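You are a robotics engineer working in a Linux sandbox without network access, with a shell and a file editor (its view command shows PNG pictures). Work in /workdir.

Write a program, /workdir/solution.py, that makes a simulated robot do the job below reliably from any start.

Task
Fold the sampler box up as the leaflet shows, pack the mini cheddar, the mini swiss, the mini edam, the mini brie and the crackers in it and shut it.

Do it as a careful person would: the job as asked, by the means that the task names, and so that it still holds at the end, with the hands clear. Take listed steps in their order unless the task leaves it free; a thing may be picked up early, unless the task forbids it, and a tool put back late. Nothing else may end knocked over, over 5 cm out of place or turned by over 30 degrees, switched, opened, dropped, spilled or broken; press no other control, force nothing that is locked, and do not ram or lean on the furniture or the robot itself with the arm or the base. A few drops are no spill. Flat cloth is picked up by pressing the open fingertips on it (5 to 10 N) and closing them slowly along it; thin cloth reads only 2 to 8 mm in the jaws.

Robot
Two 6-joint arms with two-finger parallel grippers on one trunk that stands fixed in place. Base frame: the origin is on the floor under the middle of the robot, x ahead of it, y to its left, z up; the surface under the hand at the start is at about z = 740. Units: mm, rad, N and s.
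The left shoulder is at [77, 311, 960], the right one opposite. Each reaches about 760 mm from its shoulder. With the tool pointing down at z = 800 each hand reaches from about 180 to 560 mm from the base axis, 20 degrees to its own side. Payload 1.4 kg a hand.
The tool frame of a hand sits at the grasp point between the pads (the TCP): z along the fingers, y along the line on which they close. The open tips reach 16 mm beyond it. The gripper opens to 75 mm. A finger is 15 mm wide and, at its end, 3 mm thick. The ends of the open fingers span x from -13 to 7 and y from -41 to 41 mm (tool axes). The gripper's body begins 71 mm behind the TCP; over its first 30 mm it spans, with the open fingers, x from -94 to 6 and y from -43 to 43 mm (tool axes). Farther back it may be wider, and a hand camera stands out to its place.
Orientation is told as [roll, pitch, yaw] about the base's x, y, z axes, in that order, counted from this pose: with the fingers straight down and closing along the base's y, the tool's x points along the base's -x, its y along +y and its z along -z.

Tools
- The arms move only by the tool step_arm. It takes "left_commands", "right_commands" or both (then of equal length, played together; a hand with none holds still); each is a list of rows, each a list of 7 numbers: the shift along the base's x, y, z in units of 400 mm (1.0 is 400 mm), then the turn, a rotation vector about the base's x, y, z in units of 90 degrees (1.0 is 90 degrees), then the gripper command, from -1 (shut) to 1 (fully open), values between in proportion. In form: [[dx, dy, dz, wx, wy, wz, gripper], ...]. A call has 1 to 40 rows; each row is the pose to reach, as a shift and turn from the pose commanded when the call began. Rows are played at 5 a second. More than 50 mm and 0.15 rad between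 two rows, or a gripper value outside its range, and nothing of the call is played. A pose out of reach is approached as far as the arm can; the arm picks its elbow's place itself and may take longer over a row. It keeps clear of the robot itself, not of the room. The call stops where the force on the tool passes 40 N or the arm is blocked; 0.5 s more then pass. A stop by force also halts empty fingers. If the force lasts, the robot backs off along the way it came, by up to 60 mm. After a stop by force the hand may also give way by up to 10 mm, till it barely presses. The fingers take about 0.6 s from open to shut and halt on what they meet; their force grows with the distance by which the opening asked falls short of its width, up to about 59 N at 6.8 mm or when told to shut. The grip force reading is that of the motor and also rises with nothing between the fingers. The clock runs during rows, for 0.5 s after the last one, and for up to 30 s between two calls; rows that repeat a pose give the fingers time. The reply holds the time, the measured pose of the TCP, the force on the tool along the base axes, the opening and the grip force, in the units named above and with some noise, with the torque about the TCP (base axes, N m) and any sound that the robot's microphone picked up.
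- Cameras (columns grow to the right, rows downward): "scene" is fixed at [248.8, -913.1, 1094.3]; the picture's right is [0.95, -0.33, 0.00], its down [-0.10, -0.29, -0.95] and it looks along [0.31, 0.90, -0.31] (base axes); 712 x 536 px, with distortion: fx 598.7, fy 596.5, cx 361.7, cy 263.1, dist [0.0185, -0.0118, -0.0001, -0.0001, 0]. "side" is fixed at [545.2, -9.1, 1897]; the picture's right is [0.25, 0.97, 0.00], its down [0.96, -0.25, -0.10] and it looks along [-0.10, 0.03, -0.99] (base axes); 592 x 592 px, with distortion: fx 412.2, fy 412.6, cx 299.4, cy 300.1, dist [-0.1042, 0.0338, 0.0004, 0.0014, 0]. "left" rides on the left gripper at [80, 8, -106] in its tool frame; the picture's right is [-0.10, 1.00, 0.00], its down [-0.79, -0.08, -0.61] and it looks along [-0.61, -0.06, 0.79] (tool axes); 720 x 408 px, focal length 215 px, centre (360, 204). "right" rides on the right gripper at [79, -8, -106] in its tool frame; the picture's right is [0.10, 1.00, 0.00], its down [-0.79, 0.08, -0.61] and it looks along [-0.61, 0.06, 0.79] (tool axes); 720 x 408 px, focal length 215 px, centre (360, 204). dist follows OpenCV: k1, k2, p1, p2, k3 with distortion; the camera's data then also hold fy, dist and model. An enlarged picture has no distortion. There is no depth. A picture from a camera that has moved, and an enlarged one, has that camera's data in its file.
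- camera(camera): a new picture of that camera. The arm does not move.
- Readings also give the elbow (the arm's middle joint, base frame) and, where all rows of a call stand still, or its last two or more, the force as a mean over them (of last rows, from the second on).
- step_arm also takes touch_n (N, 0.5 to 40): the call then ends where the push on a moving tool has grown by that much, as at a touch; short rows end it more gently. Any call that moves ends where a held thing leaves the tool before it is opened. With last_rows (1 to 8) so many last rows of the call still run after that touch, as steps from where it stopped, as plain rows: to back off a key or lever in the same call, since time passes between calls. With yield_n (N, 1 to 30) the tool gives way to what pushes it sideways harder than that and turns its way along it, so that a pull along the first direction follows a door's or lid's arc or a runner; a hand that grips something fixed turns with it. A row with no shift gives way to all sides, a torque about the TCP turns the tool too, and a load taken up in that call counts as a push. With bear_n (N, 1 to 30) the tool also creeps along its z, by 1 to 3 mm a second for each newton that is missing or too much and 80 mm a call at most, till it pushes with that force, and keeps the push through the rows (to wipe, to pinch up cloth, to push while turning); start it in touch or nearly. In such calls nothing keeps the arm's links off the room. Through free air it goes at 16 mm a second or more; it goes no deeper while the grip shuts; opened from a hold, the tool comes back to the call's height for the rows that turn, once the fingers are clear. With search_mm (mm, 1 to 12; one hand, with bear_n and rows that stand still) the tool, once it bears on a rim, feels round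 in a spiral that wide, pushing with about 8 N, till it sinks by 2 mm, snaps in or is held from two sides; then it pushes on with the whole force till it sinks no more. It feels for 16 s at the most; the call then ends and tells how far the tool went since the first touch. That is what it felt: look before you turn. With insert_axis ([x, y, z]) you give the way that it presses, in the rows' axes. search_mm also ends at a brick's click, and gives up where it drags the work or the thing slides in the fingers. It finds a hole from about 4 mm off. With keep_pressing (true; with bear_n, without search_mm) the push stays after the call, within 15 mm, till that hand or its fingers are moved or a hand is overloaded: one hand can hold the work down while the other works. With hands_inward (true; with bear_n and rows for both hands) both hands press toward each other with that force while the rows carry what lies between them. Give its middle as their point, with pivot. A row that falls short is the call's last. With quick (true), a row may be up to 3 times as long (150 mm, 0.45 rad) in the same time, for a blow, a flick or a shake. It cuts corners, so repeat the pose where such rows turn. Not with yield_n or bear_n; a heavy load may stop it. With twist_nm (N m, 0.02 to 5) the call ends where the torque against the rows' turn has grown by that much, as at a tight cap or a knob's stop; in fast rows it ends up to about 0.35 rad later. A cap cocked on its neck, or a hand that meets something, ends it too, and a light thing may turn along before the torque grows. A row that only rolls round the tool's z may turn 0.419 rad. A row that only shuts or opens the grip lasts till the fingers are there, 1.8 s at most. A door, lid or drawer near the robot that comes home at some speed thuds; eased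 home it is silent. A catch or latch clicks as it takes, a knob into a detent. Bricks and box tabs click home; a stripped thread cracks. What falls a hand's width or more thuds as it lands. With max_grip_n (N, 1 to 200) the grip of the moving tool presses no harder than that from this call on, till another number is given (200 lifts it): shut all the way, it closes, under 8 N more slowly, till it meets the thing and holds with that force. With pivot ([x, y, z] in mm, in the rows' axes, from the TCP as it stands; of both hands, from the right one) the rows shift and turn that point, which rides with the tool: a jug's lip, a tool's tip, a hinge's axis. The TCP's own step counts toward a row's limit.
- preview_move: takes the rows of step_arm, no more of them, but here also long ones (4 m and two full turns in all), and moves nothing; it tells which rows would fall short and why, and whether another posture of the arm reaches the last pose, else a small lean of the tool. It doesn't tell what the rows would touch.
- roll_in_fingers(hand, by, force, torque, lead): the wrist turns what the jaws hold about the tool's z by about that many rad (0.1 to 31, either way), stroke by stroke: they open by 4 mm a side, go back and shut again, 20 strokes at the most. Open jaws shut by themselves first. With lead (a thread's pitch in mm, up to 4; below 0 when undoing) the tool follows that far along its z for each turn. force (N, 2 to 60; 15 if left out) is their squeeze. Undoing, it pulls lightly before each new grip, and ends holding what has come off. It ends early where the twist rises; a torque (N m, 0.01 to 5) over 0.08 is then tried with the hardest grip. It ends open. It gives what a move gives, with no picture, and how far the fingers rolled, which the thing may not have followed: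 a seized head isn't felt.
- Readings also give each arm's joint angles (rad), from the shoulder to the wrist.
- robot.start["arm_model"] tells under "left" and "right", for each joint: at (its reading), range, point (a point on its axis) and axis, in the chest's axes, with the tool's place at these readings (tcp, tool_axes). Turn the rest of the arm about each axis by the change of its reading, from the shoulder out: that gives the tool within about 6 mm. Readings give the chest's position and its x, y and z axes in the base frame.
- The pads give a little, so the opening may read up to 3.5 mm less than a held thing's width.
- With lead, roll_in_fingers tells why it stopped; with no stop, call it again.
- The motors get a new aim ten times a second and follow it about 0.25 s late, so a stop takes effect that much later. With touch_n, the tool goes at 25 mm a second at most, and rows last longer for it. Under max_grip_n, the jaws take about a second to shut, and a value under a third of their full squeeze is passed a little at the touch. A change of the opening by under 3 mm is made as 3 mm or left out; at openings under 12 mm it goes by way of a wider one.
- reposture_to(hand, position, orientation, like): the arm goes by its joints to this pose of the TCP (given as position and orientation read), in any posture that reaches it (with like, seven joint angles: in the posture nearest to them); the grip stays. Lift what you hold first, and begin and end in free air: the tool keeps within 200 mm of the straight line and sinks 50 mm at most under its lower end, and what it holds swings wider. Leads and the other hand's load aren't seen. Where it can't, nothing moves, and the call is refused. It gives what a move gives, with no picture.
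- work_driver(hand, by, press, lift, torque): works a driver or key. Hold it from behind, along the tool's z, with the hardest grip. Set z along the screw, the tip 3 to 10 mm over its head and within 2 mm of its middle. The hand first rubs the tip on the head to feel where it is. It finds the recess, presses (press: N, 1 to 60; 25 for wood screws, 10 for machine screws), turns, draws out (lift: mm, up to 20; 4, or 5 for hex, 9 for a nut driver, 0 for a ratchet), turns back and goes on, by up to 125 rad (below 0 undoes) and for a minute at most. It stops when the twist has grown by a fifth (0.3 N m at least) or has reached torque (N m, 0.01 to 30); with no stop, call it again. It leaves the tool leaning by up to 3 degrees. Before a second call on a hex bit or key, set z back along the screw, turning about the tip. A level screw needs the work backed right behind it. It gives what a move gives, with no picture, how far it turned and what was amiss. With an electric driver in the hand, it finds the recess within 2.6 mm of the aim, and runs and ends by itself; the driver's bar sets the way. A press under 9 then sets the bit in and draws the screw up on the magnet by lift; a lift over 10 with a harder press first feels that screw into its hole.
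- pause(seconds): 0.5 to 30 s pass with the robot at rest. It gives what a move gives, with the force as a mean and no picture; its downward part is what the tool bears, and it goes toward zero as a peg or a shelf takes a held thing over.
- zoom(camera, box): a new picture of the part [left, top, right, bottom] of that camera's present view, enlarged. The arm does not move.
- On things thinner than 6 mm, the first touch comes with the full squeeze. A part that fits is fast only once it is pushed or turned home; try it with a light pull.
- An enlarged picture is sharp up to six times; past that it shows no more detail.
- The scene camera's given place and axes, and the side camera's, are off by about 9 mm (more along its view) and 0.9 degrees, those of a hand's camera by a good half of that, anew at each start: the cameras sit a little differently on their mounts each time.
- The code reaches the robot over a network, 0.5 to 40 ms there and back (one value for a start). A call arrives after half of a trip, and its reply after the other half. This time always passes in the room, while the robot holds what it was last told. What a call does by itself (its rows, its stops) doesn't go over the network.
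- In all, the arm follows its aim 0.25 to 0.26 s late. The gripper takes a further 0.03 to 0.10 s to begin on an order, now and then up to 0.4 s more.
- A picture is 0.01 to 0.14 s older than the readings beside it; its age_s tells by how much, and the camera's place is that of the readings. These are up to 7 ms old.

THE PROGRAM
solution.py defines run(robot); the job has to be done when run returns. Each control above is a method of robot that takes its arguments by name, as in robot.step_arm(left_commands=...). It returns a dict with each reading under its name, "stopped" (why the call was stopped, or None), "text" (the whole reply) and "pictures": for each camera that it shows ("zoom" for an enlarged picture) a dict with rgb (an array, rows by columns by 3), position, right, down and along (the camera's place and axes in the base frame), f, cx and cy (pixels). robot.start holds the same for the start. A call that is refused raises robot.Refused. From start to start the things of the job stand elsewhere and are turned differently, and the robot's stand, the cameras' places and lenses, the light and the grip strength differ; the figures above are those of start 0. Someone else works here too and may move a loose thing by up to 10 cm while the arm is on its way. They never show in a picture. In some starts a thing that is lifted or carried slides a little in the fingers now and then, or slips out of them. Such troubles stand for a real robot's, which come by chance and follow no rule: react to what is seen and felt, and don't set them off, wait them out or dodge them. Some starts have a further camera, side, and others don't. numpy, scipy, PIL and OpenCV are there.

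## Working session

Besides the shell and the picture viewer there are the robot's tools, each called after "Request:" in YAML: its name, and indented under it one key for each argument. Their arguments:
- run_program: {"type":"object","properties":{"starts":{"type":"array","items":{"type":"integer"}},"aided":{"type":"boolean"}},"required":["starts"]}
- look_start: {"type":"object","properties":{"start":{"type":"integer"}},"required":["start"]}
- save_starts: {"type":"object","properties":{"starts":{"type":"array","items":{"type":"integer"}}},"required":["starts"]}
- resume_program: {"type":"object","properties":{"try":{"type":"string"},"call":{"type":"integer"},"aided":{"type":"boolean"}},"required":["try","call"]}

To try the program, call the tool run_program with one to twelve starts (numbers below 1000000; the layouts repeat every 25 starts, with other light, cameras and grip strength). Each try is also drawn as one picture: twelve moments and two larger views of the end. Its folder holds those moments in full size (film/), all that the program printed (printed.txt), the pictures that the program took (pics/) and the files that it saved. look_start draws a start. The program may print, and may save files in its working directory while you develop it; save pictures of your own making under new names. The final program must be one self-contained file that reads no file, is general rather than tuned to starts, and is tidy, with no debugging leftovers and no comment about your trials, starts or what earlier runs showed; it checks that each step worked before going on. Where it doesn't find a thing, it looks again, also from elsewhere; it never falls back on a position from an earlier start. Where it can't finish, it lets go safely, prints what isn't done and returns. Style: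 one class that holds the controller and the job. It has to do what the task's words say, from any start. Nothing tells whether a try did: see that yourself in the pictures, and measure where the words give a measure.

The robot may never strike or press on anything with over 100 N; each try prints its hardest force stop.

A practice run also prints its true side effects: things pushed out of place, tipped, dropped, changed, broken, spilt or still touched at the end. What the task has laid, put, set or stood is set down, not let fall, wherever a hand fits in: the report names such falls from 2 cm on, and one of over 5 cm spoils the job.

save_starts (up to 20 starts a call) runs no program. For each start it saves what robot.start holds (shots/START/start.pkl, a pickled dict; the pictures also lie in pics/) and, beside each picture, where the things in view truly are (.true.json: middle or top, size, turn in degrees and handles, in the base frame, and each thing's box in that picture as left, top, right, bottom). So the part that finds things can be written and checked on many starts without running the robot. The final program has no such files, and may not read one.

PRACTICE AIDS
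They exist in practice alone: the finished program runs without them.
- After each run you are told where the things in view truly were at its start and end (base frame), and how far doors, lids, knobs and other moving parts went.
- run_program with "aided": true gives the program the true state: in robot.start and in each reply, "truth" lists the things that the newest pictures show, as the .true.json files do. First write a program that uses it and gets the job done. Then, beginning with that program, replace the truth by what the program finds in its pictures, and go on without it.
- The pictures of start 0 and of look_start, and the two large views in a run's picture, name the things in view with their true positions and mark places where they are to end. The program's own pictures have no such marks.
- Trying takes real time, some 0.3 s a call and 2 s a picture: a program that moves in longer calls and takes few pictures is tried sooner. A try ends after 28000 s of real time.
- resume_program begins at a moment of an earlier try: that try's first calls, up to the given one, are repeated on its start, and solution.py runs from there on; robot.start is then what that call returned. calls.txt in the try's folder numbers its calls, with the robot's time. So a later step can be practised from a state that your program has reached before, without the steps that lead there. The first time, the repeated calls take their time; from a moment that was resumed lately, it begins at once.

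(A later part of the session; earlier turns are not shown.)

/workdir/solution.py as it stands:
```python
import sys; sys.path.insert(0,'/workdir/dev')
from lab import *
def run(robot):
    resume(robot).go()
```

```bash
cd /workdir; cd dev; cat sm.py; python sm.py 111 321 | tail -45 | cut -c1-260
```

```text
"""Compact log: steps that went without trouble are left out. python sm.py RUN [start...] [-from N]"""
import sys,glob,re
a=sys.argv[1:]; since=0
if '-from' in a: i=a.index('-from'); since=int(a[i+1]); a=a[:i]
for d in sorted(glob.glob(f'/workdir/runs/{a[0]}_*'),key=lambda d:int(d.split('start')[-1])):
    if a[1:] and d.split('start')[-1] not in a[1:]: continue
    print('==',d.split('/')[-1]); B=re.split(r'\n(?=@|END|end )',open(d+'/log.txt').read().strip()); lab=lambda b:(re.match(r'@\d+ t=\d+ (.*?) -?(\d+\.\d|inf)',b) or [0,b])[1]
    L=[lab(b) for b in B]; last=None
    for i,b in enumerate(B):
        n=re.match(r'@(\d+)',b)
        if n and int(n[1])<since: continue
        b=re.sub(r' ?\[(settle [0-6]|fix [^]]*\]|\d+ heard[^]]*|\d+ STOP row \d+ \(\w+\): held thing left tool)\]|\n +goods: \d views(?=\n|$)','',b)
        again=L[i] in L[i+1:] and not L[i].startswith(('make way','move'))
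        if again or re.search('SETBACK|WRONG|lost|TRUE|tilt|STOP|tight|^END|^end|settle|inf',b):
            k=re.sub(r'@\d+ t=\d+','',b)
            if k!=last: print(' '.join(l.strip()[:230] for l in b.split('\n')[:5]).replace('  ',' '))
            last=k
== 111_start321
@860 t=688 lift the inner wall 2.4 l0.9 alo=0,fli=1,pit=30 -> inner=7 nip:54 nip:52
@1291 t=1008 fold the wing- 2.0 r1.0 alo=243,fli=1,ske=0,lea=5,pit=0 | l1.1 spo=[_55_216],hea=288,pit=-15 -> w-=87
@1762 t=1379 raise the lid 3.7 r1.0 fli=1,pit=0,alo=270 | l1.2 spo=[50__0],hea=120,pit=0 -> back=13 TRUE w-=100
@1816 t=1423 fold the back wall 3.6 r2.1 alo=0,fli=-1,ske=0,lea=45,pit=0 | l1.4 spo=[__0_-50],hea=0,pit=30 -> back=34 flap=62 TRUE (424,108,180)
@1921 t=1496 move the crackers 3.1 r1.2 pla=[_696_-399____0],gri=[_1_41__0] | r3.0 pla=[_619_-339___-1],gri=[_1_41__0] SETBACK 1960 row 3 (right): held thing left tool pack/relocate/carry/follow/follow/play 39.7/50.0/0.1 39.7/41.5/2.0 66.0/66.5/0.0 39.4/50.7/0
@1970 t=1531 move the crackers 3.0 r1.3 pla=[_691_-399____0],gri=[_1_48__0] | r1.3 pla=[_619_-339___-1],gri=[_1_48__0] SETBACK 2017 crackers was missed pack/relocate/carry/grasp 39.7/50.7/0.1 39.7/38.0/0.0 66.0/65.9/0.1 39.4/53.0/0.1 39.4/38.9/0.0 66.0/65.8/0.
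@2027 t=1568 move the crackers 2.6 r1.9 pla=[_691_-396____0],gri=[_1_41__0] | r2.1 pla=[_459_-486____1],gri=[_1_41__0] SETBACK 2072 crackers was missed pack/relocate/carry/grasp [settle 10] 39.7/43.7/0.0 39.7/37.6/0.0 66.0/65.7/0.7 39.4/50.8/0.1 39.4/38.9/0.3 
@2082 t=1604 move the crackers 2.2 r1.3 pla=[_691_-392____0],gri=[_1_48__0] | r1.3 pla=[_459_-486___-2],gri=[_1_48__0] SETBACK 2127 crackers was missed pack/relocate/carry/grasp 39.7/49.7/0.0 39.7/37.7/0.0 66.0/65.7/0.2 39.4/49.7/0.0 39.4/37.7/0.0 66.0/65.7/0.
@2137 t=1641 move the crackers 2.0 r2.2 pla=[_691_-390____0],gri=[_1_41__0] | r3.0 pla=[_619_-270___-1],gri=[_1_41__0] SETBACK 2180 crackers was missed pack/relocate/carry/grasp 39.7/52.6/0.1 39.7/38.6/0.1 66.0/65.6/0.1 39.4/51.8/0.1 39.4/38.0/0.6 66.0/65.8/0.
@2190 t=1676 move the crackers 1.4 r1.3 pla=[_693_-389____0],gri=[_1_48__0] | r1.3 pla=[_459_-486____1],gri=[_1_48__0] SETBACK 2235 crackers was missed pack/relocate/carry/grasp 39.7/50.3/0.4 39.7/38.4/0.3 66.0/66.4/0.2 39.4/48.5/0.1 39.4/39.5/0.1 66.0/65.5/0.
@2245 t=1713 move the crackers 1.2 r2.2 pla=[_691_-388____0],gri=[_1_41__0] | r3.7 pla=[_551_-395____1],gri=[_1_41__0] SETBACK 2290 crackers was missed pack/relocate/carry/grasp 39.7/50.8/0.0 39.7/38.4/0.0 66.0/66.4/0.0 39.4/50.4/0.1 39.4/38.4/0.1 66.0/66.4/0.
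@2300 t=1749 move the crackers 0.7 r1.3 pla=[_691_-389____0],gri=[_1_48__0] | r1.3 pla=[_619_-270___-1],gri=[_1_48__0] SETBACK 2345 crackers was missed pack/relocate/carry/grasp 39.7/47.5/0.1 39.7/38.6/0.1 66.0/65.5/0.1 39.4/50.3/0.1 39.4/38.4/0.0 66.0/66.2/0.
@2355 t=1786 move the crackers -0.5 r1.3 pla=[_691_-388____0],gri=[_1_48__0] | r1.3 pla=[_551_-395____1],gri=[_1_48__0] SETBACK 2400 crackers was missed pack/relocate/carry/grasp 39.7/51.3/0.6 39.7/39.7/1.1 66.0/65.5/0.0 39.4/50.4/0.2 39.4/38.3/0.0 66.0/66.0/0
@2410 t=1821 move the crackers 0.4 r2.2 pla=[_692_-385____0],gri=[_1_41__0] | r3.7 pla=[_559_-335____1],gri=[_1_41__0] SETBACK 2455 crackers was missed pack/relocate/carry/grasp [settle 10] 39.7/50.4/0.5 39.7/42.1/1.0 66.0/66.1/0.1 39.4/44.5/0.1 39.4/38.5/0.0 
END Stuck('move the crackers')
end t=1859 calls=2471 cpu=176 mb=304
```

```bash
cd /workdir/dev; python sm.py 111 301 | tail -42 | cut -c1-260
```

```text
== 111_start301
@101 t=107 fold the side+ 2.3 l1.7 alo=0,fli=1,ske=0,lea=28,pit=-15 | r1.4 spo=[-20__70],hea=192,pit=30 -> s+=90 fe+=-38 be+=-38 [settle 7] [169 STOP row 2 (left): blocked ]
@550 t=468 fold the back ear- 1.8 r0.7 lea=0,pit=-15,fli=1,ske=0 | l2.0 spo=[_50_115],hea=24,pit=15 -> be-=87 [settle 8]
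@663 t=553 fold the front ear+ 2.2 l0.9 lea=10,pit=30,fli=-1,ske=0 | r0.9 spo=[-50_-60],hea=168,pit=30 -> s+=82 fe+=88 [settle 7]
@856 t=687 lift the inner wall 2.8 l1.4 alo=0,fli=1,pit=30 -> (442,112,181) off [-6.  1.7 1.6] inner=7 nip:59 nip:53
@920 t=740 lift the inner wall 1.5 l1.8 alo=0,fli=1,pit=30 -> (430,108,171) off [-4. -1.5 1.2] nip:52 nip:49
@1177 t=924 roll the front wall 3.6 l2.5 alo=0,fli=1,lea=45,pit=0 | r2.3 spo=[25_60],hea=168,pit=30 SETBACK 1253 held off its way roll/follow/follow -> (425,94,180) off [ 0.5 -3. -0.3] front=50 inner=33 s+=88 s-=86 top=53 [1261 STOP row 1 (right): 40 N ]
@1269 t=983 roll the front wall 2.6 l2.1 alo=-25,fli=1,lea=40,pit=0 | r1.9 spo=[-25__60],hea=192,pit=30 -> inner=55
@1359 t=1046 roll the front wall 2.3 l3.5 alo=25,fli=1,lea=45,pit=15 | r1.0 spo=[_0_60],hea=48,pit=0 ->
@1465 t=1115 roll the front wall 1.3 l1.7 alo=25,fli=1,lea=35,pit=-15 | r1.2 spo=[25_40],hea=96,pit=30 SETBACK 1525 held off its way roll/follow/follow -> fe+=92
@1541 t=1163 roll the front wall 0.8 l2.7 alo=0,fli=1,lea=40,pit=30 | r2.1 spo=[_0_40],hea=216,pit=30 ->
@1629 t=1224 roll the front wall 0.2 l1.9 alo=50,fli=1,lea=45,pit=-15 | r1.6 spo=[25_60],hea=144,pit=30 SETBACK 1681 held off its way roll/follow/follow ->
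@1697 t=1269 roll the front wall -0.2 l2.0 alo=-50,fli=1,lea=35,pit=15 | r2.1 spo=[-25__40],hea=168,pit=30 -> TRUE fe+=89
@1781 t=1326 roll the front wall -0.7 l1.7 alo=25,fli=1,lea=40,pit=30 | r1.0 spo=[_0_60],hea=120,pit=15 SETBACK 1855 row 1 (right): 40 N roll/follow/follow/play [settle 8] [1855 STOP row 1 (right): 40 N ] ->
@1871 t=1383 roll the front wall -1.3 l2.0 alo=-25,fli=1,lea=45,pit=0 | r1.6 spo=[25_20],hea=120,pit=30 SETBACK 1933 held off its way roll/follow/follow ->
@1984 t=1459 roll the front wall -0.5 l2.2 alo=0,fli=1,lea=35,pit=0 | r1.3 spo=[_0_40],hea=24,pit=0 ->
END Stuck('roll the front wall')
end t=1525 calls=2086 cpu=136 mb=302
```

```bash
cd /workdir; python dev/build.py && python -c "import ast,sys; ast.parse(open('solution.py').read()); print('ok')"; wc solution.py; head -30 solution.py; tail -12 solution.py
```

```text
2507 lines
ok
  2507  16989 136671 solution.py
"""Fold the sampler box, pack the goods in it and shut it.

The program looks before each step: it fits a model of the creased card to the pictures, picks the next step that the
leaflet allows, plans it as strokes of the fingertips, plays them, and looks again to see what came of it.
Lengths are in mm, forces in N, crease angles in degrees and all other angles in rad unless named otherwise.
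"""
import re
from contextlib import suppress
from copy import copy
from functools import partial
from itertools import combinations, islice, product
from types import SimpleNamespace

import cv2
import numpy as np
from scipy.optimize import least_squares
from scipy.spatial import ConvexHull
from scipy.spatial.transform import Rotation

HANDS = ("left", "right")
OTHER = {"left": "right", "right": "left"}
TABLE = 740.0
AHEAD, ACROSS, UP = np.eye(3)
LEVEL = np.array([1.0, 1.0, 0.0])
rad = np.radians


class Setback(Exception):
    """A step did not go as planned."""

    def loop(self):
        for _ in range(150):
            try:
                if not self.work():
                    return
            except Setback:
                self.retreat()
        raise Stuck("too many setbacks")


def run(robot):
    SamplerBoxJob(robot).run()
```

Request:
resume_program:
  try: "111_start307"
  call: 1
  aided: true

```text
start 307: the program crashed; ended at 6 s after 4 calls; force stops 0; side effects: none; picture: runs/112_start307/film.png
truly, at the start (base frame, mm): sampler box middle [474.0, 11.0, 741.0], turned 174.0 degrees; mini cheddar middle [609.0, 429.0, 751.0], turned -100.0 degrees; sampler box inside top [474.0, 9.0, 743.0], turned 174.0 degrees; mini swiss middle [480.0, -457.0, 751.0], turned 2.0 degrees; mini edam middle [393.0, 354.0, 751.0], turned 70.0 degrees; mini brie middle [656.0, 258.0, 751.0], turned -13.0 degrees; crackers middle [312.0, -428.0, 751.0], turned -160.0 degrees; sampler box right back ear middle [338.0, -103.0, 741.0], turned to 0.0 degrees (shut 90.0, open 0.0); sampler box right front ear middle [365.0, 151.0, 741.0], turned to -0.0 degrees (shut 90.0, open 0.0); sampler box right lid wing middle [334.0, -230.0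, 741.0], turned to 0.0 degrees (shut 90.0, open 0.0); sampler box back wall middle [460.0, -116.0, 741.0], turned to -0.0 degrees (shut 90.0, open 0.0); sampler box right side middle [352.0, 24.0, 741.0], turned to 0.0 degrees (shut 90.0, open 0.0); sampler box lid middle [447.0, -239.0, 741.0], turned to 0.0 degrees (shut 90.0, open 0.0); sampler box front wall middle [488.0, 139.0, 741.0], turned to -0.0 degrees (shut 90.0, open 0.0); sampler box wall top middle [491.0, 168.0, 741.0], turned to -0.0 degrees (shut 90.0, open 0.0); sampler box inner wall middle [494.0, 198.0, 741.0], turned to 0.0 degrees (shut 90.0, open 0.0)
truly, at the end (base frame, mm): sampler box middle [474.0, 11.0, 741.0], turned 174.0 degrees; mini cheddar middle [609.0, 429.0, 751.0], turned -100.0 degrees; sampler box inside top [474.0, 9.0, 743.0], turned 174.0 degrees; mini swiss middle [480.0, -457.0, 751.0], turned 2.0 degrees; mini edam middle [393.0, 354.0, 751.0], turned 70.0 degrees; mini brie middle [656.0, 258.0, 751.0], turned -13.0 degrees; crackers middle [312.0, -428.0, 751.0], turned -160.0 degrees; sampler box lid flap middle [435.0, -357.0, 741.0], turned to 0.0 degrees (shut 90.0, open 0.0); sampler box right lid wing middle [334.0, -230.0, 741.0], turned to 0.0 degrees (shut 90.0, open 0.0); sampler box lid middle [447.0, -239.0, 741.0], turned to 0.0 degrees (shut 90.0, open 0.0); sampler box right front ear middle [365.0, 151.0, 741.0], turned to -0.0 degrees (shut 90.0, open 0.0); sampler box inner wall middle [494.0, 198.0, 741.0], turned to 0.0 degrees (shut 90.0, open 0.0); sampler box right back ear middle [338.0, -103.0, 741.0], turned to 0.0 degrees (shut 90.0, open 0.0); sampler box wall top middle [491.0, 168.0, 741.0], turned to -0.0 degrees (shut 90.0, open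 0.0); sampler box left lid wing middle [559.0, -254.0, 741.0], turned to 0.0 degrees (shut 90.0, open 0.0); sampler box back wall middle [460.0, -116.0, 741.0], turned to -0.0 degrees (shut 90.0, open 0.0)
truly, parts that move: sampler box right back ear turns from 90 (shut) to 0 (open) degrees: 0 at the start, 0 to 0 on the way, 0 at the end; sampler box right front ear turns from 90 (shut) to 0 (open) degrees: -0 at the start, -0 to -0 on the way, -0 at the end; sampler box right lid wing turns from 90 (shut) to 0 (open) degrees: 0 at the start, 0 to 0 on the way, 0 at the end; sampler box back wall turns from 90 (shut) to 0 (open) degrees: -0 at the start, -0 to -0 on the way, -0 at the end; sampler box right side turns from 90 (shut) to 0 (open) degrees: 0 at the start, 0 to 0 on the way, 0 at the end; sampler box lid turns from 90 (shut) to 0 (open) degrees: 0 at the start, 0 to 0 on the way, 0 at the end; sampler box front wall turns from 90 (shut) to 0 (open) degrees: -0 at the start, -0 to -0 on the way, -0 at the end; sampler box wall top turns from 90 (shut) to 0 (open) degrees: -0 at the start, -0 to -0 on the way, -0 at the end
Traceback (most recent call last):
  File "solution.py", line 2507, in run
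    SamplerBoxJob(robot).run()
    ~~~~~~~~~~~~~~~~~~~~~~~~^^
  File "solution.py", line 2488, in run
    self.survey()
    ~~~~~~~~~~~^^
  File "solution.py", line 1821, in survey
    self.find_blank()
    ~~~~~~~~~~~~~~~^^
  File "solution.py", line 1851, in find_blank
    self.find_furniture()
    ~~~~~~~~~~~~~~~~~~~^^
  File "solution.py", line 1855, in find_furniture
    self.table, leaflet = locate_furniture([self.view(name) for name in names], self.place)
                          ~~~~~~~~~~~~~~~~^^^^^^^^^^^^^^^^^^^^^^^^^^^^^^^^^^^^^^^^^^^^^^^^^
  File "solution.py", line 640, in locate_furniture
    green, pale = (np.max([probe(view, getattr(view, n), ground) for view in views], 0) for n in ("table", "pale"))
    ^^^^^^^^^^^
  File "solution.py", line 640, in <genexpr>
    green, pale = (np.max([probe(view, getattr(view, n), ground) for view in views], 0) for n in ("table", "pale"))
                   ~~~~~~^^^^^^^^^^^^^^^^^^^^^^^^^^^^^^^^^^^^^^^^^^^^^^^^^^^^^^^^^^^^^^
ValueError: zero-size array to reduction operation maximum which has no identity
```

```bash
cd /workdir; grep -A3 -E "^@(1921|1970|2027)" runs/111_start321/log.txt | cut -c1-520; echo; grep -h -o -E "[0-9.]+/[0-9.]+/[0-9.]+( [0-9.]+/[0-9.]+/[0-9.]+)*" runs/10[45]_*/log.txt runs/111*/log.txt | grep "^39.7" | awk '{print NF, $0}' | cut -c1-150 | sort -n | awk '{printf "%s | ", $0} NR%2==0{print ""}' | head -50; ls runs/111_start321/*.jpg
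```

```text
@1921 t=1496 move the crackers 3.1 r1.2 pla=[_696_-399____0],gri=[_1_41__0] | r3.0 pla=[_619_-339___-1],gri=[_1_41__0]
   SETBACK 1960 row 3 (right): held thing left tool pack/relocate/carry/follow/follow/play 39.7/50.0/0.1 39.7/41.5/2.0 66.0/66.5/0.0 39.4/50.7/0.0 39.4/40.3/13.0 [1954 heard: crack] [1954 STOP row 3 (right): held thing left tool]
   ->
@1970 t=1531 move the crackers 3.0 r1.3 pla=[_691_-399____0],gri=[_1_48__0] | r1.3 pla=[_619_-339___-1],gri=[_1_48__0]
   SETBACK 2017 crackers was missed pack/relocate/carry/grasp [settle 4] 39.7/50.7/0.1 39.7/38.0/0.0 66.0/65.9/0.1 39.4/53.0/0.1 39.4/38.9/0.0 66.0/65.8/0.0 39.1/40.9/0.1 39.1/38.8/0.0 66.0/65.7/0.0 38.8/44.7/0.1 38.8/38.7/0.4 66.0/65.7/0.1
   ->
@2027 t=1568 move the crackers 2.6 r1.9 pla=[_691_-396____0],gri=[_1_41__0] | r2.1 pla=[_459_-486____1],gri=[_1_41__0]
   SETBACK 2072 crackers was missed pack/relocate/carry/grasp [settle 10] 39.7/43.7/0.0 39.7/37.6/0.0 66.0/65.7/0.7 39.4/50.8/0.1 39.4/38.9/0.3 66.0/65.8/0.1 39.1/44.8/0.1 39.1/38.9/0.1 66.0/65.9/0.1 38.8/49.8/0.1 38.8/37.7/0.1 66.0/65.7/0.1
   ->
@2082 t=1604 move the crackers 2.2 r1.3 pla=[_691_-392____0],gri=[_1_48__0] | r1.3 pla=[_459_-486___-2],gri=[_1_48__0]

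2 39.7/42.6/0.8 39.7/40.7/4.2 | 2 39.7/43.9/0.1 39.7/41.5/3.1 | 
2 39.7/45.4/0.1 39.7/40.6/4.8 | 2 39.7/46.8/0.1 39.7/41.2/3.4 | 
2 39.7/47.2/0.0 39.7/41.5/2.4 | 2 39.7/47.5/0.0 39.7/41.9/4.1 | 
2 39.7/48.1/0.1 39.7/40.5/4.3 | 2 39.7/48.9/0.0 39.7/40.8/5.3 | 
2 39.7/49.0/0.0 39.7/41.0/5.4 | 2 39.7/49.0/0.1 39.7/41.0/5.7 | 
2 39.7/49.4/0.0 39.7/41.0/6.0 | 2 39.7/49.5/0.1 39.7/41.2/3.8 | 
2 39.7/49.5/0.2 39.7/41.2/3.7 | 2 39.7/49.6/0.0 39.7/40.9/5.5 | 
2 39.7/49.6/0.0 39.7/41.2/2.6 | 2 39.7/49.8/0.1 39.7/41.6/4.2 | 
2 39.7/49.9/0.0 39.7/40.9/5.4 | 2 39.7/49.9/0.0 39.7/41.5/2.5 | 
2 39.7/49.9/0.0 39.7/41.5/3.0 | 2 39.7/49.9/0.1 39.7/41.5/2.7 | 
2 39.7/50.0/0.0 39.7/41.5/2.4 | 2 39.7/50.0/0.0 39.7/41.5/2.5 | 
2 39.7/50.0/0.0 39.7/41.5/2.9 | 2 39.7/50.0/0.1 39.7/41.4/2.6 | 
2 39.7/50.0/0.1 39.7/41.5/2.3 | 2 39.7/50.0/0.1 39.7/41.5/2.9 | 
2 39.7/50.0/0.1 39.7/41.5/3.2 | 2 39.7/50.2/0.1 39.7/41.5/2.9 | 
2 39.7/51.0/0.1 39.7/39.5/16.6 | 2 39.7/51.0/0.1 39.7/40.5/17.8 | 
2 39.7/51.1/0.2 39.7/39.4/14.7 | 5 39.7/50.0/0.1 39.7/41.5/2.0 66.0/66.5/0.0 39.4/50.7/0.0 39.4/40.3/13.0 | 
5 39.7/50.3/0.1 39.7/41.6/2.0 66.0/65.7/0.0 39.4/49.7/0.1 39.4/41.2/2.6 | 5 39.7/50.4/0.0 39.7/41.7/1.4 66.0/65.7/0.1 39.4/50.4/0.0 39.4/41.3/3.3 | 
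5 39.7/53.0/0.0 39.7/41.5/1.8 66.0/65.5/0.0 39.4/49.7/0.1 39.4/41.2/3.6 | 5 39.7/58.8/2.2 39.7/58.8/1.5 66.0/65.8/0.0 39.4/50.7/0.0 39.4/38.6/12.3 | 
8 39.7/46.9/0.0 39.7/41.5/1.9 66.0/66.3/0.0 39.4/50.3/0.0 39.4/41.8/1.9 66.0/66.0/0.1 39.1/49.6/0.0 39.1/41.1/3.4 | 8 39.7/48.8/0.0 39.7/39.4/0.7 66.0/65.9/0.1 39.4/46.8/0.0 39.4/41.0/1.7 66.0/66.1/0.1 39.1/56.2/0.0 39.1/39.8/9.5 | 
12 39.7/43.7/0.0 39.7/37.6/0.0 66.0/65.7/0.7 39.4/50.8/0.1 39.4/38.9/0.3 66.0/65.8/0.1 39.1/44.8/0.1 39.1/38.9/0.1 66.0/65.9/0.1 38.8/49.8/0.1 38.8/37 | 12 39.7/47.5/0.1 39.7/38.6/0.1 66.0/65.5/0.1 39.4/50.3/0.1 39.4/38.4/0.0 66.0/66.2/0.0 39.1/53.4/0.0 39.1/39.0/0.0 66.0/66.1/0.0 38.8/51.1/0.1 38.8/39 | 
12 39.7/49.7/0.0 39.7/37.7/0.0 66.0/65.7/0.2 39.4/49.7/0.0 39.4/37.7/0.0 66.0/65.7/0.1 39.1/50.7/0.1 39.1/38.7/0.1 66.0/65.7/0.0 38.8/48.1/0.9 38.8/39 | 12 39.7/50.3/0.4 39.7/38.4/0.3 66.0/66.4/0.2 39.4/48.5/0.1 39.4/39.5/0.1 66.0/65.5/0.0 39.1/50.5/0.1 39.1/38.5/0.5 66.0/66.3/0.1 38.8/51.1/0.0 38.8/39 | 
12 39.7/50.4/0.5 39.7/42.1/1.0 66.0/66.1/0.1 39.4/44.5/0.1 39.4/38.5/0.0 66.0/65.5/0.2 39.1/40.4/0.1 39.1/37.4/0.1 66.0/66.3/0.1 38.8/52.7/0.1 38.8/37 | 12 39.7/50.7/0.1 39.7/38.0/0.0 66.0/65.9/0.1 39.4/53.0/0.1 39.4/38.9/0.0 66.0/65.8/0.0 39.1/40.9/0.1 39.1/38.8/0.0 66.0/65.7/0.0 38.8/44.7/0.1 38.8/38 | 
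12 39.7/50.8/0.0 39.7/38.4/0.0 66.0/66.4/0.0 39.4/50.4/0.1 39.4/38.4/0.1 66.0/66.4/0.1 39.1/51.1/0.0 39.1/38.4/0.1 66.0/66.4/0.2 38.8/47.4/0.1 38.8/38 | 12 39.7/51.3/0.6 39.7/39.7/1.1 66.0/65.5/0.0 39.4/50.4/0.2 39.4/38.3/0.0 66.0/66.0/0.1 39.1/47.9/0.1 39.1/38.8/0.0 66.0/65.6/0.1 38.8/50.2/0.1 38.8/38 | 
12 39.7/52.6/0.1 39.7/38.6/0.1 66.0/65.6/0.1 39.4/51.8/0.1 39.4/38.0/0.6 66.0/65.8/0.1 39.1/50.8/0.1 39.1/38.7/0.1 66.0/65.6/0.1 38.8/44.3/0.2 38.8/38 | runs/111_start321/sb1960.jpg
runs/111_start321/sb2017.jpg
runs/111_start321/sb2072.jpg
runs/111_start321/sb2127.jpg
runs/111_start321/sb2180.jpg
runs/111_start321/sb2235.jpg
runs/111_start321/sb2290.jpg
runs/111_start321/sb2345.jpg
runs/111_start321/sb2400.jpg
runs/111_start321/sb2455.jpg
```

```bash
cd /workdir/dev; python sm.py 111 300 | cut -c1-300 | tail -40; cat ig.py | head -20; cat mv.py
```

```text
== 111_start300
@324 t=290 lift the side- 1.4 r2.7 alo=80,fli=-1,pit=15 -> s-=21 [347 STOP row 5 (right): blocked ] nip:50 nip:48
@365 t=338 fold the side- 1.4 r1.6 alo=80,fli=-1,ske=0,lea=15,pit=30 | l1.3 spo=[20__0],hea=168,pit=-15 SETBACK 443 held off its way fold/follow/follow ->
@1205 t=976 lift the inner wall 3.3 l1.1 alo=22,fli=1,pit=15 -> inner=9 nip:54 nip:52
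@1445 t=1151 roll the front wall 3.4 l2.2 alo=0,fli=1,lea=45,pit=0 | r2.0 spo=[-25__60],hea=192,pit=30 -> (421,91,178) off [ 0.3 -8.2 -0.2] front=90 inner=100 s+=90 top=80 [1515 STOP row 5 (right): blocked ]
@1545 t=1224 lift the wing- 1.5 r2.5 alo=312,fli=1,pit=0 -> w-=18 [1572 STOP row 5 (right): blocked ] nip:48 [1580 STOP row 5 (right): blocked ] nip:0 nip:41
@1727 t=1372 fold the wing+ 0.6 r0.9 alo=312,fli=1,ske=0,lea=15,pit=30 | l2.1 spo=[-20_216],hea=48,pit=30 -> w+=88
@1918 t=1514 raise the lid 4.5 r3.0 fli=1,pit=0,alo=270 | l2.9 spo=[50__0],hea=96,pit=0 -> back=13
@2261 t=1771 pack the swiss 3.6 r4.3 pla=[_394_-451____1],gri=[__1__33_-14] | r1.2 pla=[427_-33___6],gri=[__1__33_-14] SETBACK 2311 box has moved pack/carry/set_down/confirm/confirm 42.0/55.6/1.4 42.0/46.2/6.3 -> (309,52,174) off [-77.8 34.6 -5.4] w+=81 s-=90 goods: swiss off 13
@2358 t=1844 pack the swiss 2.9 r4.3 pla=[_386_-461____1],gri=[__1__33_-14] | r1.2 pla=[440_-31___6],gri=[__1__33_-14] SETBACK 2395 swiss has slipped pack/carry/set_down 42.0/67.6/2.1 42.0/63.6/1.4 70.0/69.2/0.1 41.7/60.6/2.8 41.7/60.6/2.7 -> w+=86
@2405 t=1883 pack the swiss 1.0 r4.3 pla=[_386_-461____1],gri=[__1__33_-14] | r1.2 pla=[437_-30___6],gri=[__1__33_-14] SETBACK 2450 swiss was missed pack/carry/grasp 42.0/58.4/1.8 42.0/58.4/1.4 70.0/70.2/0.1 41.7/58.0/2.4 41.7/58.0/1.4 70.0/69.8/0.1 41.4/58.2/2.1 41.4/58.2/1.6 70.0/70.2/0.1 41.1/58.
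@2460 t=1918 pack the swiss 1.4 r4.3 pla=[_385_-461____1],gri=[__1__33_-14] | r1.2 pla=[436_-29___6],gri=[__1__33_-14] SETBACK 2509 row 35 (right): blocked pack/carry/set_down/travel/play 42.0/54.4/0.1 42.0/46.4/4.6 [2491 STOP row 35 (right): blocked] -> (326,67,175) off [-70.  46.  -4.3]
@2564 t=1994 pack the swiss 0.6 r4.0 pla=[_382_-458____1],gri=[__1__33_-14] | r1.2 pla=[439_-29___6],gri=[__1__33_-14] -> (330,82,182) off [-68.  61.3  2.3] back=3 42.0/57.0/1.4 42.0/53.2/1.1 70.0/70.0/0.0 41.7/55.0/1.0 41.7/49.4/2.1 goods: swiss off 94 mini swiss tilt 4
@2712 t=2108 raise the lid 3.2 r1.2 fli=1,pit=15,alo=240 | l1.4 spo=[0_0],hea=0,pit=30 SETBACK 2759 arm has no room for its move prop/follow/follow/play [2759 right hand would fall short: row 3 (row 3: the arm would meet the other arm; short by 19.0 mm and 0.052 rad; another posture of the arm reach
@2775 t=2151 raise the lid 2.9 r2.2 fli=1,pit=0,alo=300 | l1.4 spo=[-50___0],hea=312,pit=0 ->
@2845 t=2204 raise the lid 1.6 r1.3 fli=1,pit=15,alo=240 | l1.1 spo=[__0_-30],hea=48,pit=15 SETBACK 2892 arm has no room for its move prop/follow/follow/play [2892 right hand would fall short: row 3 (row 3: the arm would meet the other arm; short by 33.0 mm and 0.07 rad; another posture of the arm r
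@2908 t=2248 raise the lid 0.8 r2.4 fli=1,pit=0,alo=300 | l1.1 spo=[0_0],hea=336,pit=0 ->
@3050 t=2353 raise the lid -0.3 r2.0 fli=1,pit=0,alo=270 | l1.0 spo=[__0_-30],hea=24,pit=15 ->
@3116 t=2401 raise the lid -1.7 r1.4 fli=1,pit=0,alo=300 | l1.3 spo=[-50___0],hea=312,pit=-15 ->
@3223 t=2479 raise the lid -0.3 r1.4 fli=1,pit=15,alo=270 | l0.9 spo=[-50_-30],hea=120,pit=30 ->
@3285 t=2529 raise the lid -1.8 r1.0 fli=1,pit=15,alo=300 | l1.2 spo=[-50___0],hea=72,pit=30 -> w+=86
@3351 t=2582 raise the lid -1.6 r0.8 fli=1,pit=30,alo=240 | l1.1 spo=[__0_-30],hea=48,pit=30 SETBACK 3390 arm has no room for its move prop/follow/follow/play [3390 right hand would fall short: row 3 (row 3: the arm would meet the other arm; short by 18.0 mm and 0.035 rad; another posture of the arm
END Stuck('raise the lid')
end t=2626 calls=3414 cpu=251 mb=373
"""Item finder on recorded goods/confirm records: python ig.py RUN_startS [from n]"""
from data import *
def views_of(r,weights=None):
    out=[]; fr=panel_frames(r['place'],r['angles'])
    for i,s in enumerate(r['shots']):
        if not s['file']: continue
        p=pic(s); p['rgb']=p['rgb'].astype(np.float32); v=study(p,s['pose'],norm(s['pose'][1]-frame_at(r['place'])[1]))
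        balls=[r['hands'][k] if h==s['cam'] else r['balls'][k] for k,h in enumerate(HANDS)]
        hid=hidden_by(v,[np.concatenate(x) for x in zip(*balls)],r['furniture'])
        w=1. if r['kind']=='confirm' or s['cam'] not in HANDS else .4
        out.append(SimpleNamespace(picture=p,pose=s['pose'],goods=item_evidence(v,fr,hid),box=silhouette(v,fr),weight=w,shot=s))
    return out
def tilts(r): return {n.split()[-1]:t.get('tilt',0) for n,t in r['raw'].items() if n.split()[-1] in ITEMS and 'goal' not in n}
def err(n,it,p):
    k=len(ITEMS[n].turns); e=it.place-p; e[2]=np.degrees(wrapped(k*e[2])/k); return e
if __name__=='__main__':
  for run in sys.argv[1:]:
    R=dataset(run); print('==',run); G=[r for r in R if r['kind']=='goods']; last=None
    for r in R:
        if not r['truth'] or not r['shots']: continue
import sys; sys.path.insert(0,'/workdir/dev')
from lab import *
run,h,a,b=sys.argv[1],sys.argv[2],int(sys.argv[3]),int(sys.argv[4])
d=sorted(glob.glob(f'/workdir/runs/{run}*'),key=len)[0]
c=offline(sorted(glob.glob(d+'/state*.pkl'),key=os.path.getmtime)[-1])
for m in records(d+'/moves.pkl'):
    if a<=m['n']<=b:
        A,o=frame_at(m['place']); x=m[h]; arm=c.arms[h]; q=x['q']+arm.offset+FLEX_PER_NM*gravity_torque(arm,x['q'])
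        p,R=x['pose'] if 'pose' in x else forward(arm,q)[:2]; tips=[(p+R@[0,s*x['gap']/2,15]-o)@A for s in (1,-1)]
        i=lambda v:','.join('%.0f'%u for u in v); print(m['n'],*map(i,tips),'z',i(100*R[:,2]@A),'F',i(x['F']@A),'push',i(x['push'][:3]@A),'trim',i(10*np.degrees(x['trim'])),'gap %.0f'%x['gap'])
```

```bash
cd /workdir; grep -E "39\.[147]/[0-9.]+/(9|1[0-9]|[2-9][0-9])\.[0-9]" runs/10[45]_*/log.txt runs/111*/log.txt | sed -E 's/runs\/([0-9_a-z]+)\/log.txt:/\1/' | cut -c1-260; echo; grep -l crack\] runs/10[45]_*/log.txt runs/111*/log.txt; grep -n "give" src/geometry.py | head; sed -n '/^ITEMS/,/^$/p' src/geometry.py
```

```text
104_start256   -> 39.7/51.1/0.2 39.7/39.4/14.7
104_start258   -> [fix r [-2  4  0]] 39.7/51.0/0.1 39.7/39.5/16.6
105_start261   -> 39.7/58.8/2.2 39.7/58.8/1.5 66.0/65.8/0.0 39.4/50.7/0.0 39.4/38.6/12.3
105_start263   -> [settle 6] 39.7/51.0/0.1 39.7/40.5/17.8 [1986 STOP row 1 (right): held thing left tool]
111_start302   -> 39.7/48.8/0.0 39.7/39.4/0.7 66.0/65.9/0.1 39.4/46.8/0.0 39.4/41.0/1.7 66.0/66.1/0.1 39.1/56.2/0.0 39.1/39.8/9.5 [2073 STOP row 2 (right): held thing left tool]
111_start321   SETBACK 1960 row 3 (right): held thing left tool pack/relocate/carry/follow/follow/play 39.7/50.0/0.1 39.7/41.5/2.0 66.0/66.5/0.0 39.4/50.7/0.0 39.4/40.3/13.0 [1954 heard: crack] [1954 STOP row 3 (right): held thing left tool]

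runs/111_start321/log.txt
147:def prism(outline, grip, skews, turns, give):
148:    """The shape of an item that lies flat. The jaws close across it at x = grip, turned by one of the skews, to its width less give."""
151:                           width=np.ptp(corners[:, 1]), give=give)
154:def cuboid(length, width, give=4.0):
155:    return prism(symmetric([(length / 2, -width / 2), (length / 2, width / 2)]), 0.0, (0,), (0, 180), give)
168:    return changed(cuboid(*size[:2], flat.give), corners=corners - low - size * LEVEL / 2, height=size[2], grip=flat.grip / 3, turns=flat.turns)
341:    """How far the joint commands must lead for the tool to give a force (N) and a torque about the TCP (N mm)."""
460:    """A step of the job: home is where the box best lies for it, and plan gives the strokes for action."""
ITEMS = {"crackers": cuboid(75, 42, 2.3), "edam": wedge(46), "swiss": wedge(46), "brie": wedge(48), "cheddar": cuboid(66, 40)}
```

```bash
cd /workdir; cat dev/x_grip.py; sed -n 1945,1956p runs/111_start321/calls.txt | cut -c1-200; ls runs/102_*  -d
```

```text
import sys; sys.path.insert(0,'/workdir/dev')
from lab import *
S=int(os.getcwd().split('start')[-1])
CAP,ASK=[(2,0),(3,0),(4,0),(1,0),(2,39.5),(3,40),(200,41.3),(2,0),(3,0),(5,0)][S//25]
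class Grip(Lab):
    def rows(s,h,gap,n,**o):
        t=s.reply['time_s']; r=s.call('step_arm',**{h+'_commands':[[0]*6+[gap/37.5-1]]*n},**o); s.opening[h]=gap
        if r['stopped']: s.command[h]=s.read_joints(h)
        return f"{s.reply['time_s']-t:.1f}s {s.gap(h):.1f}/{s.squeeze(h):.1f}"+(' CRACK' if 'crack' in r['text'] else '')+(' stop' if r['stopped'] else '')
    def work(s):
        s.mark=s.calls; s.observe(); h='right'
        s.rows(h,75,2,max_grip_n=200); s.log('free',CAP,*[s.rows(h,0,1,max_grip_n=CAP) for _ in range(5)]); s.rows(h,75,3,max_grip_n=200)
        name='crackers'; pick,put=s.plan_move(name,s.spare_places(name)).strokes
        h,(over,near,down)=pick.hand,pick.keys
        s.arrive(pick,name); s.approach(pick); s.follow({h:[down]},1,4); out=[]
        for i in range(70):
            k=changed(down,tip=down.tip+down.R[:,1]*s.chance.uniform(-3,3),R=turn(UP*rad(s.chance.uniform(-3,3)))@down.R,opening=55)
            s.follow({h:[k]},1,max_grip_n=200)
            if CAP==200: s.rows(h,45.3,2)
            o=[]
            for _ in range(4):
                o.append(s.rows(h,ASK,2,max_grip_n=CAP))
                if s.squeeze(h)>.8 or 'CRACK' in o[-1] or CAP==200: break
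            o.append(s.rows(h,ASK,2,max_grip_n=3.5 if CAP==1 else CAP))
            s.log(i,*o)
            if 'CRACK' in ''.join(o): break
            s.rows(h,55,2,max_grip_n=200)
        return False
def run(robot):
    Grip(robot).go()
1945 1510.9 s preview_move
1946 1512.0 s step_arm
1947 1512.0 s preview_move
1948 1513.6 s step_arm
1949 1513.6 s preview_move
1950 1514.7 s step_arm
1951 1514.8 s preview_move
1952 1515.9 s step_arm
1953 1516.0 s preview_move
1954 1517.2 s step_arm
1955 1518.4 s pause
1956 1519.7 s pause
runs/102_start103
runs/102_start143
runs/102_start163
runs/102_start18
runs/102_start194
runs/102_start224
runs/102_start228
runs/102_start38
runs/102_start69
runs/102_start99
```

```bash
cd /workdir; for s in 18 38 69 99 103 143 163 194 224 228; do echo "== $s: $(grep -cE '^[0-9]+ ' runs/102_start$s/log.txt) grasps; $(grep ^free runs/102_start$s/log.txt)"; grep -E '^[0-9]+ ' runs/102_start$s/log.txt | awk '{printf "%s ", $NF}' | cut -c1-700; echo; done; echo; head -12 runs/102_start18/log.txt | tail -8;  head -12 runs/102_start103/log.txt | tail -8; tail -4 runs/102_start163/log.txt;  tail -4 runs/102_start194/log.txt
```

```text
== 18: 70 grasps; free 2 5.4s 0.0/10.6 0.7s 0.0/10.5 0.7s 0.0/11.4 0.8s 0.0/10.5 0.7s 0.0/10.5
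40.4/5.6 41.0/3.4 40.0/6.4 40.2/6.9 40.8/2.3 39.8/6.3 40.4/3.0 40.2/4.6 40.6/2.2 39.8/5.8 39.8/6.4 39.8/5.4 39.8/5.9 39.8/5.0 39.8/5.7 40.2/6.0 40.0/4.4 40.0/4.4 40.4/2.2 40.2/3.6 40.2/6.6 40.0/4.4 40.0/5.7 39.8/5.3 40.0/5.9 40.0/5.5 39.8/4.9 39.8/5.5 39.8/5.3 40.2/6.2 40.0/5.5 40.4/1.7 39.6/5.9 39.6/5.8 40.4/4.8 39.6/6.5 39.6/5.6 39.6/5.9 39.8/6.7 39.8/5.8 40.2/2.4 40.0/3.5 39.8/5.6 40.8/5.2 39.8/6.1 39.8/4.8 39.8/6.7 39.8/5.1 39.8/5.4 40.2/6.1 39.8/3.9 40.8/5.9 39.6/5.6 39.6/5.5 39.6/5.5 39.6/5.6 39.6/5.0 40.4/3.5 40.0/3.1 39.8/4.7 39.6/5.0 39.6/5.9 39.6/5.3 40.0/6.7 39.8/4.2 39.6/5.4 40.8/4.7 39.6/5.3 39.6/5.7 39.6/5.3 

== 38: 6 grasps; free 3 5.3s 0.0/11.7 0.8s 0.0/10.8 0.7s 0.0/11.2 0.7s 0.0/11.0 0.7s 0.0/11.1
40.8/5.4 41.5/5.9 41.1/4.6 39.4/4.8 38.4/5.5 37.1/6.3 

== 69: 4 grasps; free 4 5.1s 0.0/0.1 0.7s 0.0/0.1 0.7s 0.0/0.0 0.8s 0.0/0.0 0.7s 0.0/0.0
free 4 5.1s 0.0/0.1 0.7s 0.0/0.1 0.8s 0.0/0.1 0.7s 0.0/0.1 0.7s 0.0/0.0
40.5/8.4 41.2/3.9 40.5/6.8 35.1/6.1 

== 99: 1 grasps; free 1 5.4s 0.0/10.2 0.7s 0.0/10.9 0.7s 0.0/10.3 0.7s 0.0/10.4 0.8s 0.0/10.5
CRACK 

== 103: 70 grasps; free 2 5.1s 0.8/0.0 0.8s 0.8/0.0 0.7s 0.8/0.0 0.7s 0.8/0.1 0.7s 0.8/0.1
stop 40.6/2.7 39.8/5.8 40.4/3.1 39.9/3.8 40.4/1.9 39.1/8.7 40.5/1.2 39.6/6.3 40.2/2.5 39.9/4.2 39.8/5.5 39.8/5.3 39.9/3.8 39.8/4.7 39.8/6.3 40.5/3.6 40.0/4.1 38.7/12.9 39.6/5.6 39.8/4.8 40.0/2.8 39.8/3.6 40.4/2.5 40.2/4.9 40.0/4.6 39.8/3.9 40.0/3.6 40.4/1.7 40.0/4.1 40.5/2.6 39.6/5.3 39.8/4.8 40.4/3.4 40.0/4.8 40.5/1.8 39.4/5.6 39.6/6.1 39.8/5.9 39.6/5.6 40.0/2.6 39.1/8.6 40.6/3.0 39.6/5.7 40.4/3.6 40.0/4.0 39.9/5.5 40.4/1.2 39.1/8.6 40.0/4.5 40.0/5.2 39.9/5.4 39.9/5.4 39.8/5.5 39.9/6.8 39.8/5.9 39.8/5.8 39.6/5.3 39.8/6.3 39.6/5.6 39.6/5.1 39.6/6.2 40.0/3.1 40.5/1.7 40.0/2.8 39.8/4.4 39.8/5.1 39.6/5.7 39.6/5.5 40.0/3.4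 

== 143: 44 grasps; free 3 5.3s 0.0/11.0 0.7s 0.0/10.2 0.7s 0.0/10.9 0.7s 0.0/11.1 0.7s 0.0/10.9
40.5/4.6 40.5/5.5 40.5/5.2 40.2/4.6 40.2/5.9 40.2/5.1 40.2/5.5 40.2/5.7 40.2/6.2 40.2/6.2 40.2/5.0 40.8/3.1 40.0/7.7 40.0/5.9 40.2/5.8 40.5/7.4 40.0/7.8 40.2/5.7 40.2/5.4 40.2/6.1 40.2/5.9 40.5/6.6 40.0/7.2 40.0/7.2 40.5/7.8 40.0/7.7 40.2/6.4 40.2/5.2 40.2/5.5 40.5/6.4 40.5/7.1 40.0/7.6 40.0/6.6 40.0/6.5 40.2/5.9 40.2/5.3 40.2/5.3 40.2/5.2 40.5/7.0 40.2/4.9 40.2/5.6 40.2/5.4 40.5/5.9 38.8/0.1 

== 163: 2 grasps; free 200 1.1s 0.0/45.7 0.8s 0.0/45.4 0.7s 0.0/45.3 0.7s 0.0/44.9 0.7s 0.0/45.1
41.4/3.0 41.0/0.0 

== 194: 4 grasps; free 2 5.3s 0.0/0.1 0.7s 0.0/0.1 0.8s 0.0/0.1 0.7s 0.0/0.0 0.7s 0.0/0.1
41.8/1.6 40.0/4.6 38.9/5.2 37.4/5.6 

== 224: 22 grasps; free 3 5.1s 0.7/0.2 0.7s 0.7/0.0 0.8s 0.7/0.0 0.7s 0.7/0.2 0.8s 0.7/0.0
39.3/6.1 40.3/4.4 39.6/2.7 39.9/5.7 39.6/4.7 39.3/4.6 39.9/2.8 39.6/3.6 39.6/5.1 39.3/5.4 39.9/2.2 39.6/4.4 39.6/4.4 39.9/2.3 38.6/6.6 40.3/2.1 38.6/5.2 38.9/2.2 38.3/5.8 38.6/4.3 39.3/4.4 38.0/5.9 

== 228: 2 grasps; free 5 5.3s 0.0/0.1 0.7s 0.0/0.1 0.7s 0.0/0.1 0.8s 0.0/0.0 0.7s 0.0/0.0
40.6/8.9 CRACK 


1 1.9s 41.0/3.7 0.9s 41.0/3.4
2 2.4s 40.0/6.6 0.9s 40.0/6.4
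3 1.9s 40.2/6.1 0.9s 40.2/6.9
4 1.8s 40.8/2.5 0.9s 40.8/2.3
5 2.6s 39.8/6.7 1.0s 39.8/6.3
6 1.9s 40.4/2.7 1.0s 40.4/3.0
7 1.9s 40.2/4.3 1.0s 40.2/4.6
8 2.0s 40.6/2.1 0.9s 40.6/2.2
1 1.7s 40.6/2.2 0.9s 40.6/2.7
2 2.2s 39.8/5.2 stop 0.9s 39.8/5.8
3 1.5s 40.4/2.9 0.9s 40.4/3.1
4 1.7s 39.9/3.8 0.9s 39.9/3.8
5 1.7s 40.4/2.0 0.9s 40.4/1.9
6 1.7s 39.1/8.5 stop 1.0s 39.1/8.7
7 1.7s 40.5/1.3 0.9s 40.5/1.2
8 1.8s 39.6/6.1 0.9s 39.6/6.3
free 200 1.1s 0.0/45.7 0.8s 0.0/45.4 0.7s 0.0/45.3 0.7s 0.0/44.9 0.7s 0.0/45.1
0 1.4s 41.4/2.5 0.9s 41.4/3.0
1 1.4s 41.0/0.0 CRACK 0.9s 41.0/0.0
end t=98 calls=99 cpu=7 mb=263
1 2.7s 40.0/5.1 1.0s 40.0/4.6
2 2.4s 38.9/5.1 1.0s 38.9/5.2
3 2.7s 36.6/5.2 CRACK 1.0s 37.4/5.6
end t=111 calls=111 cpu=7 mb=258
```

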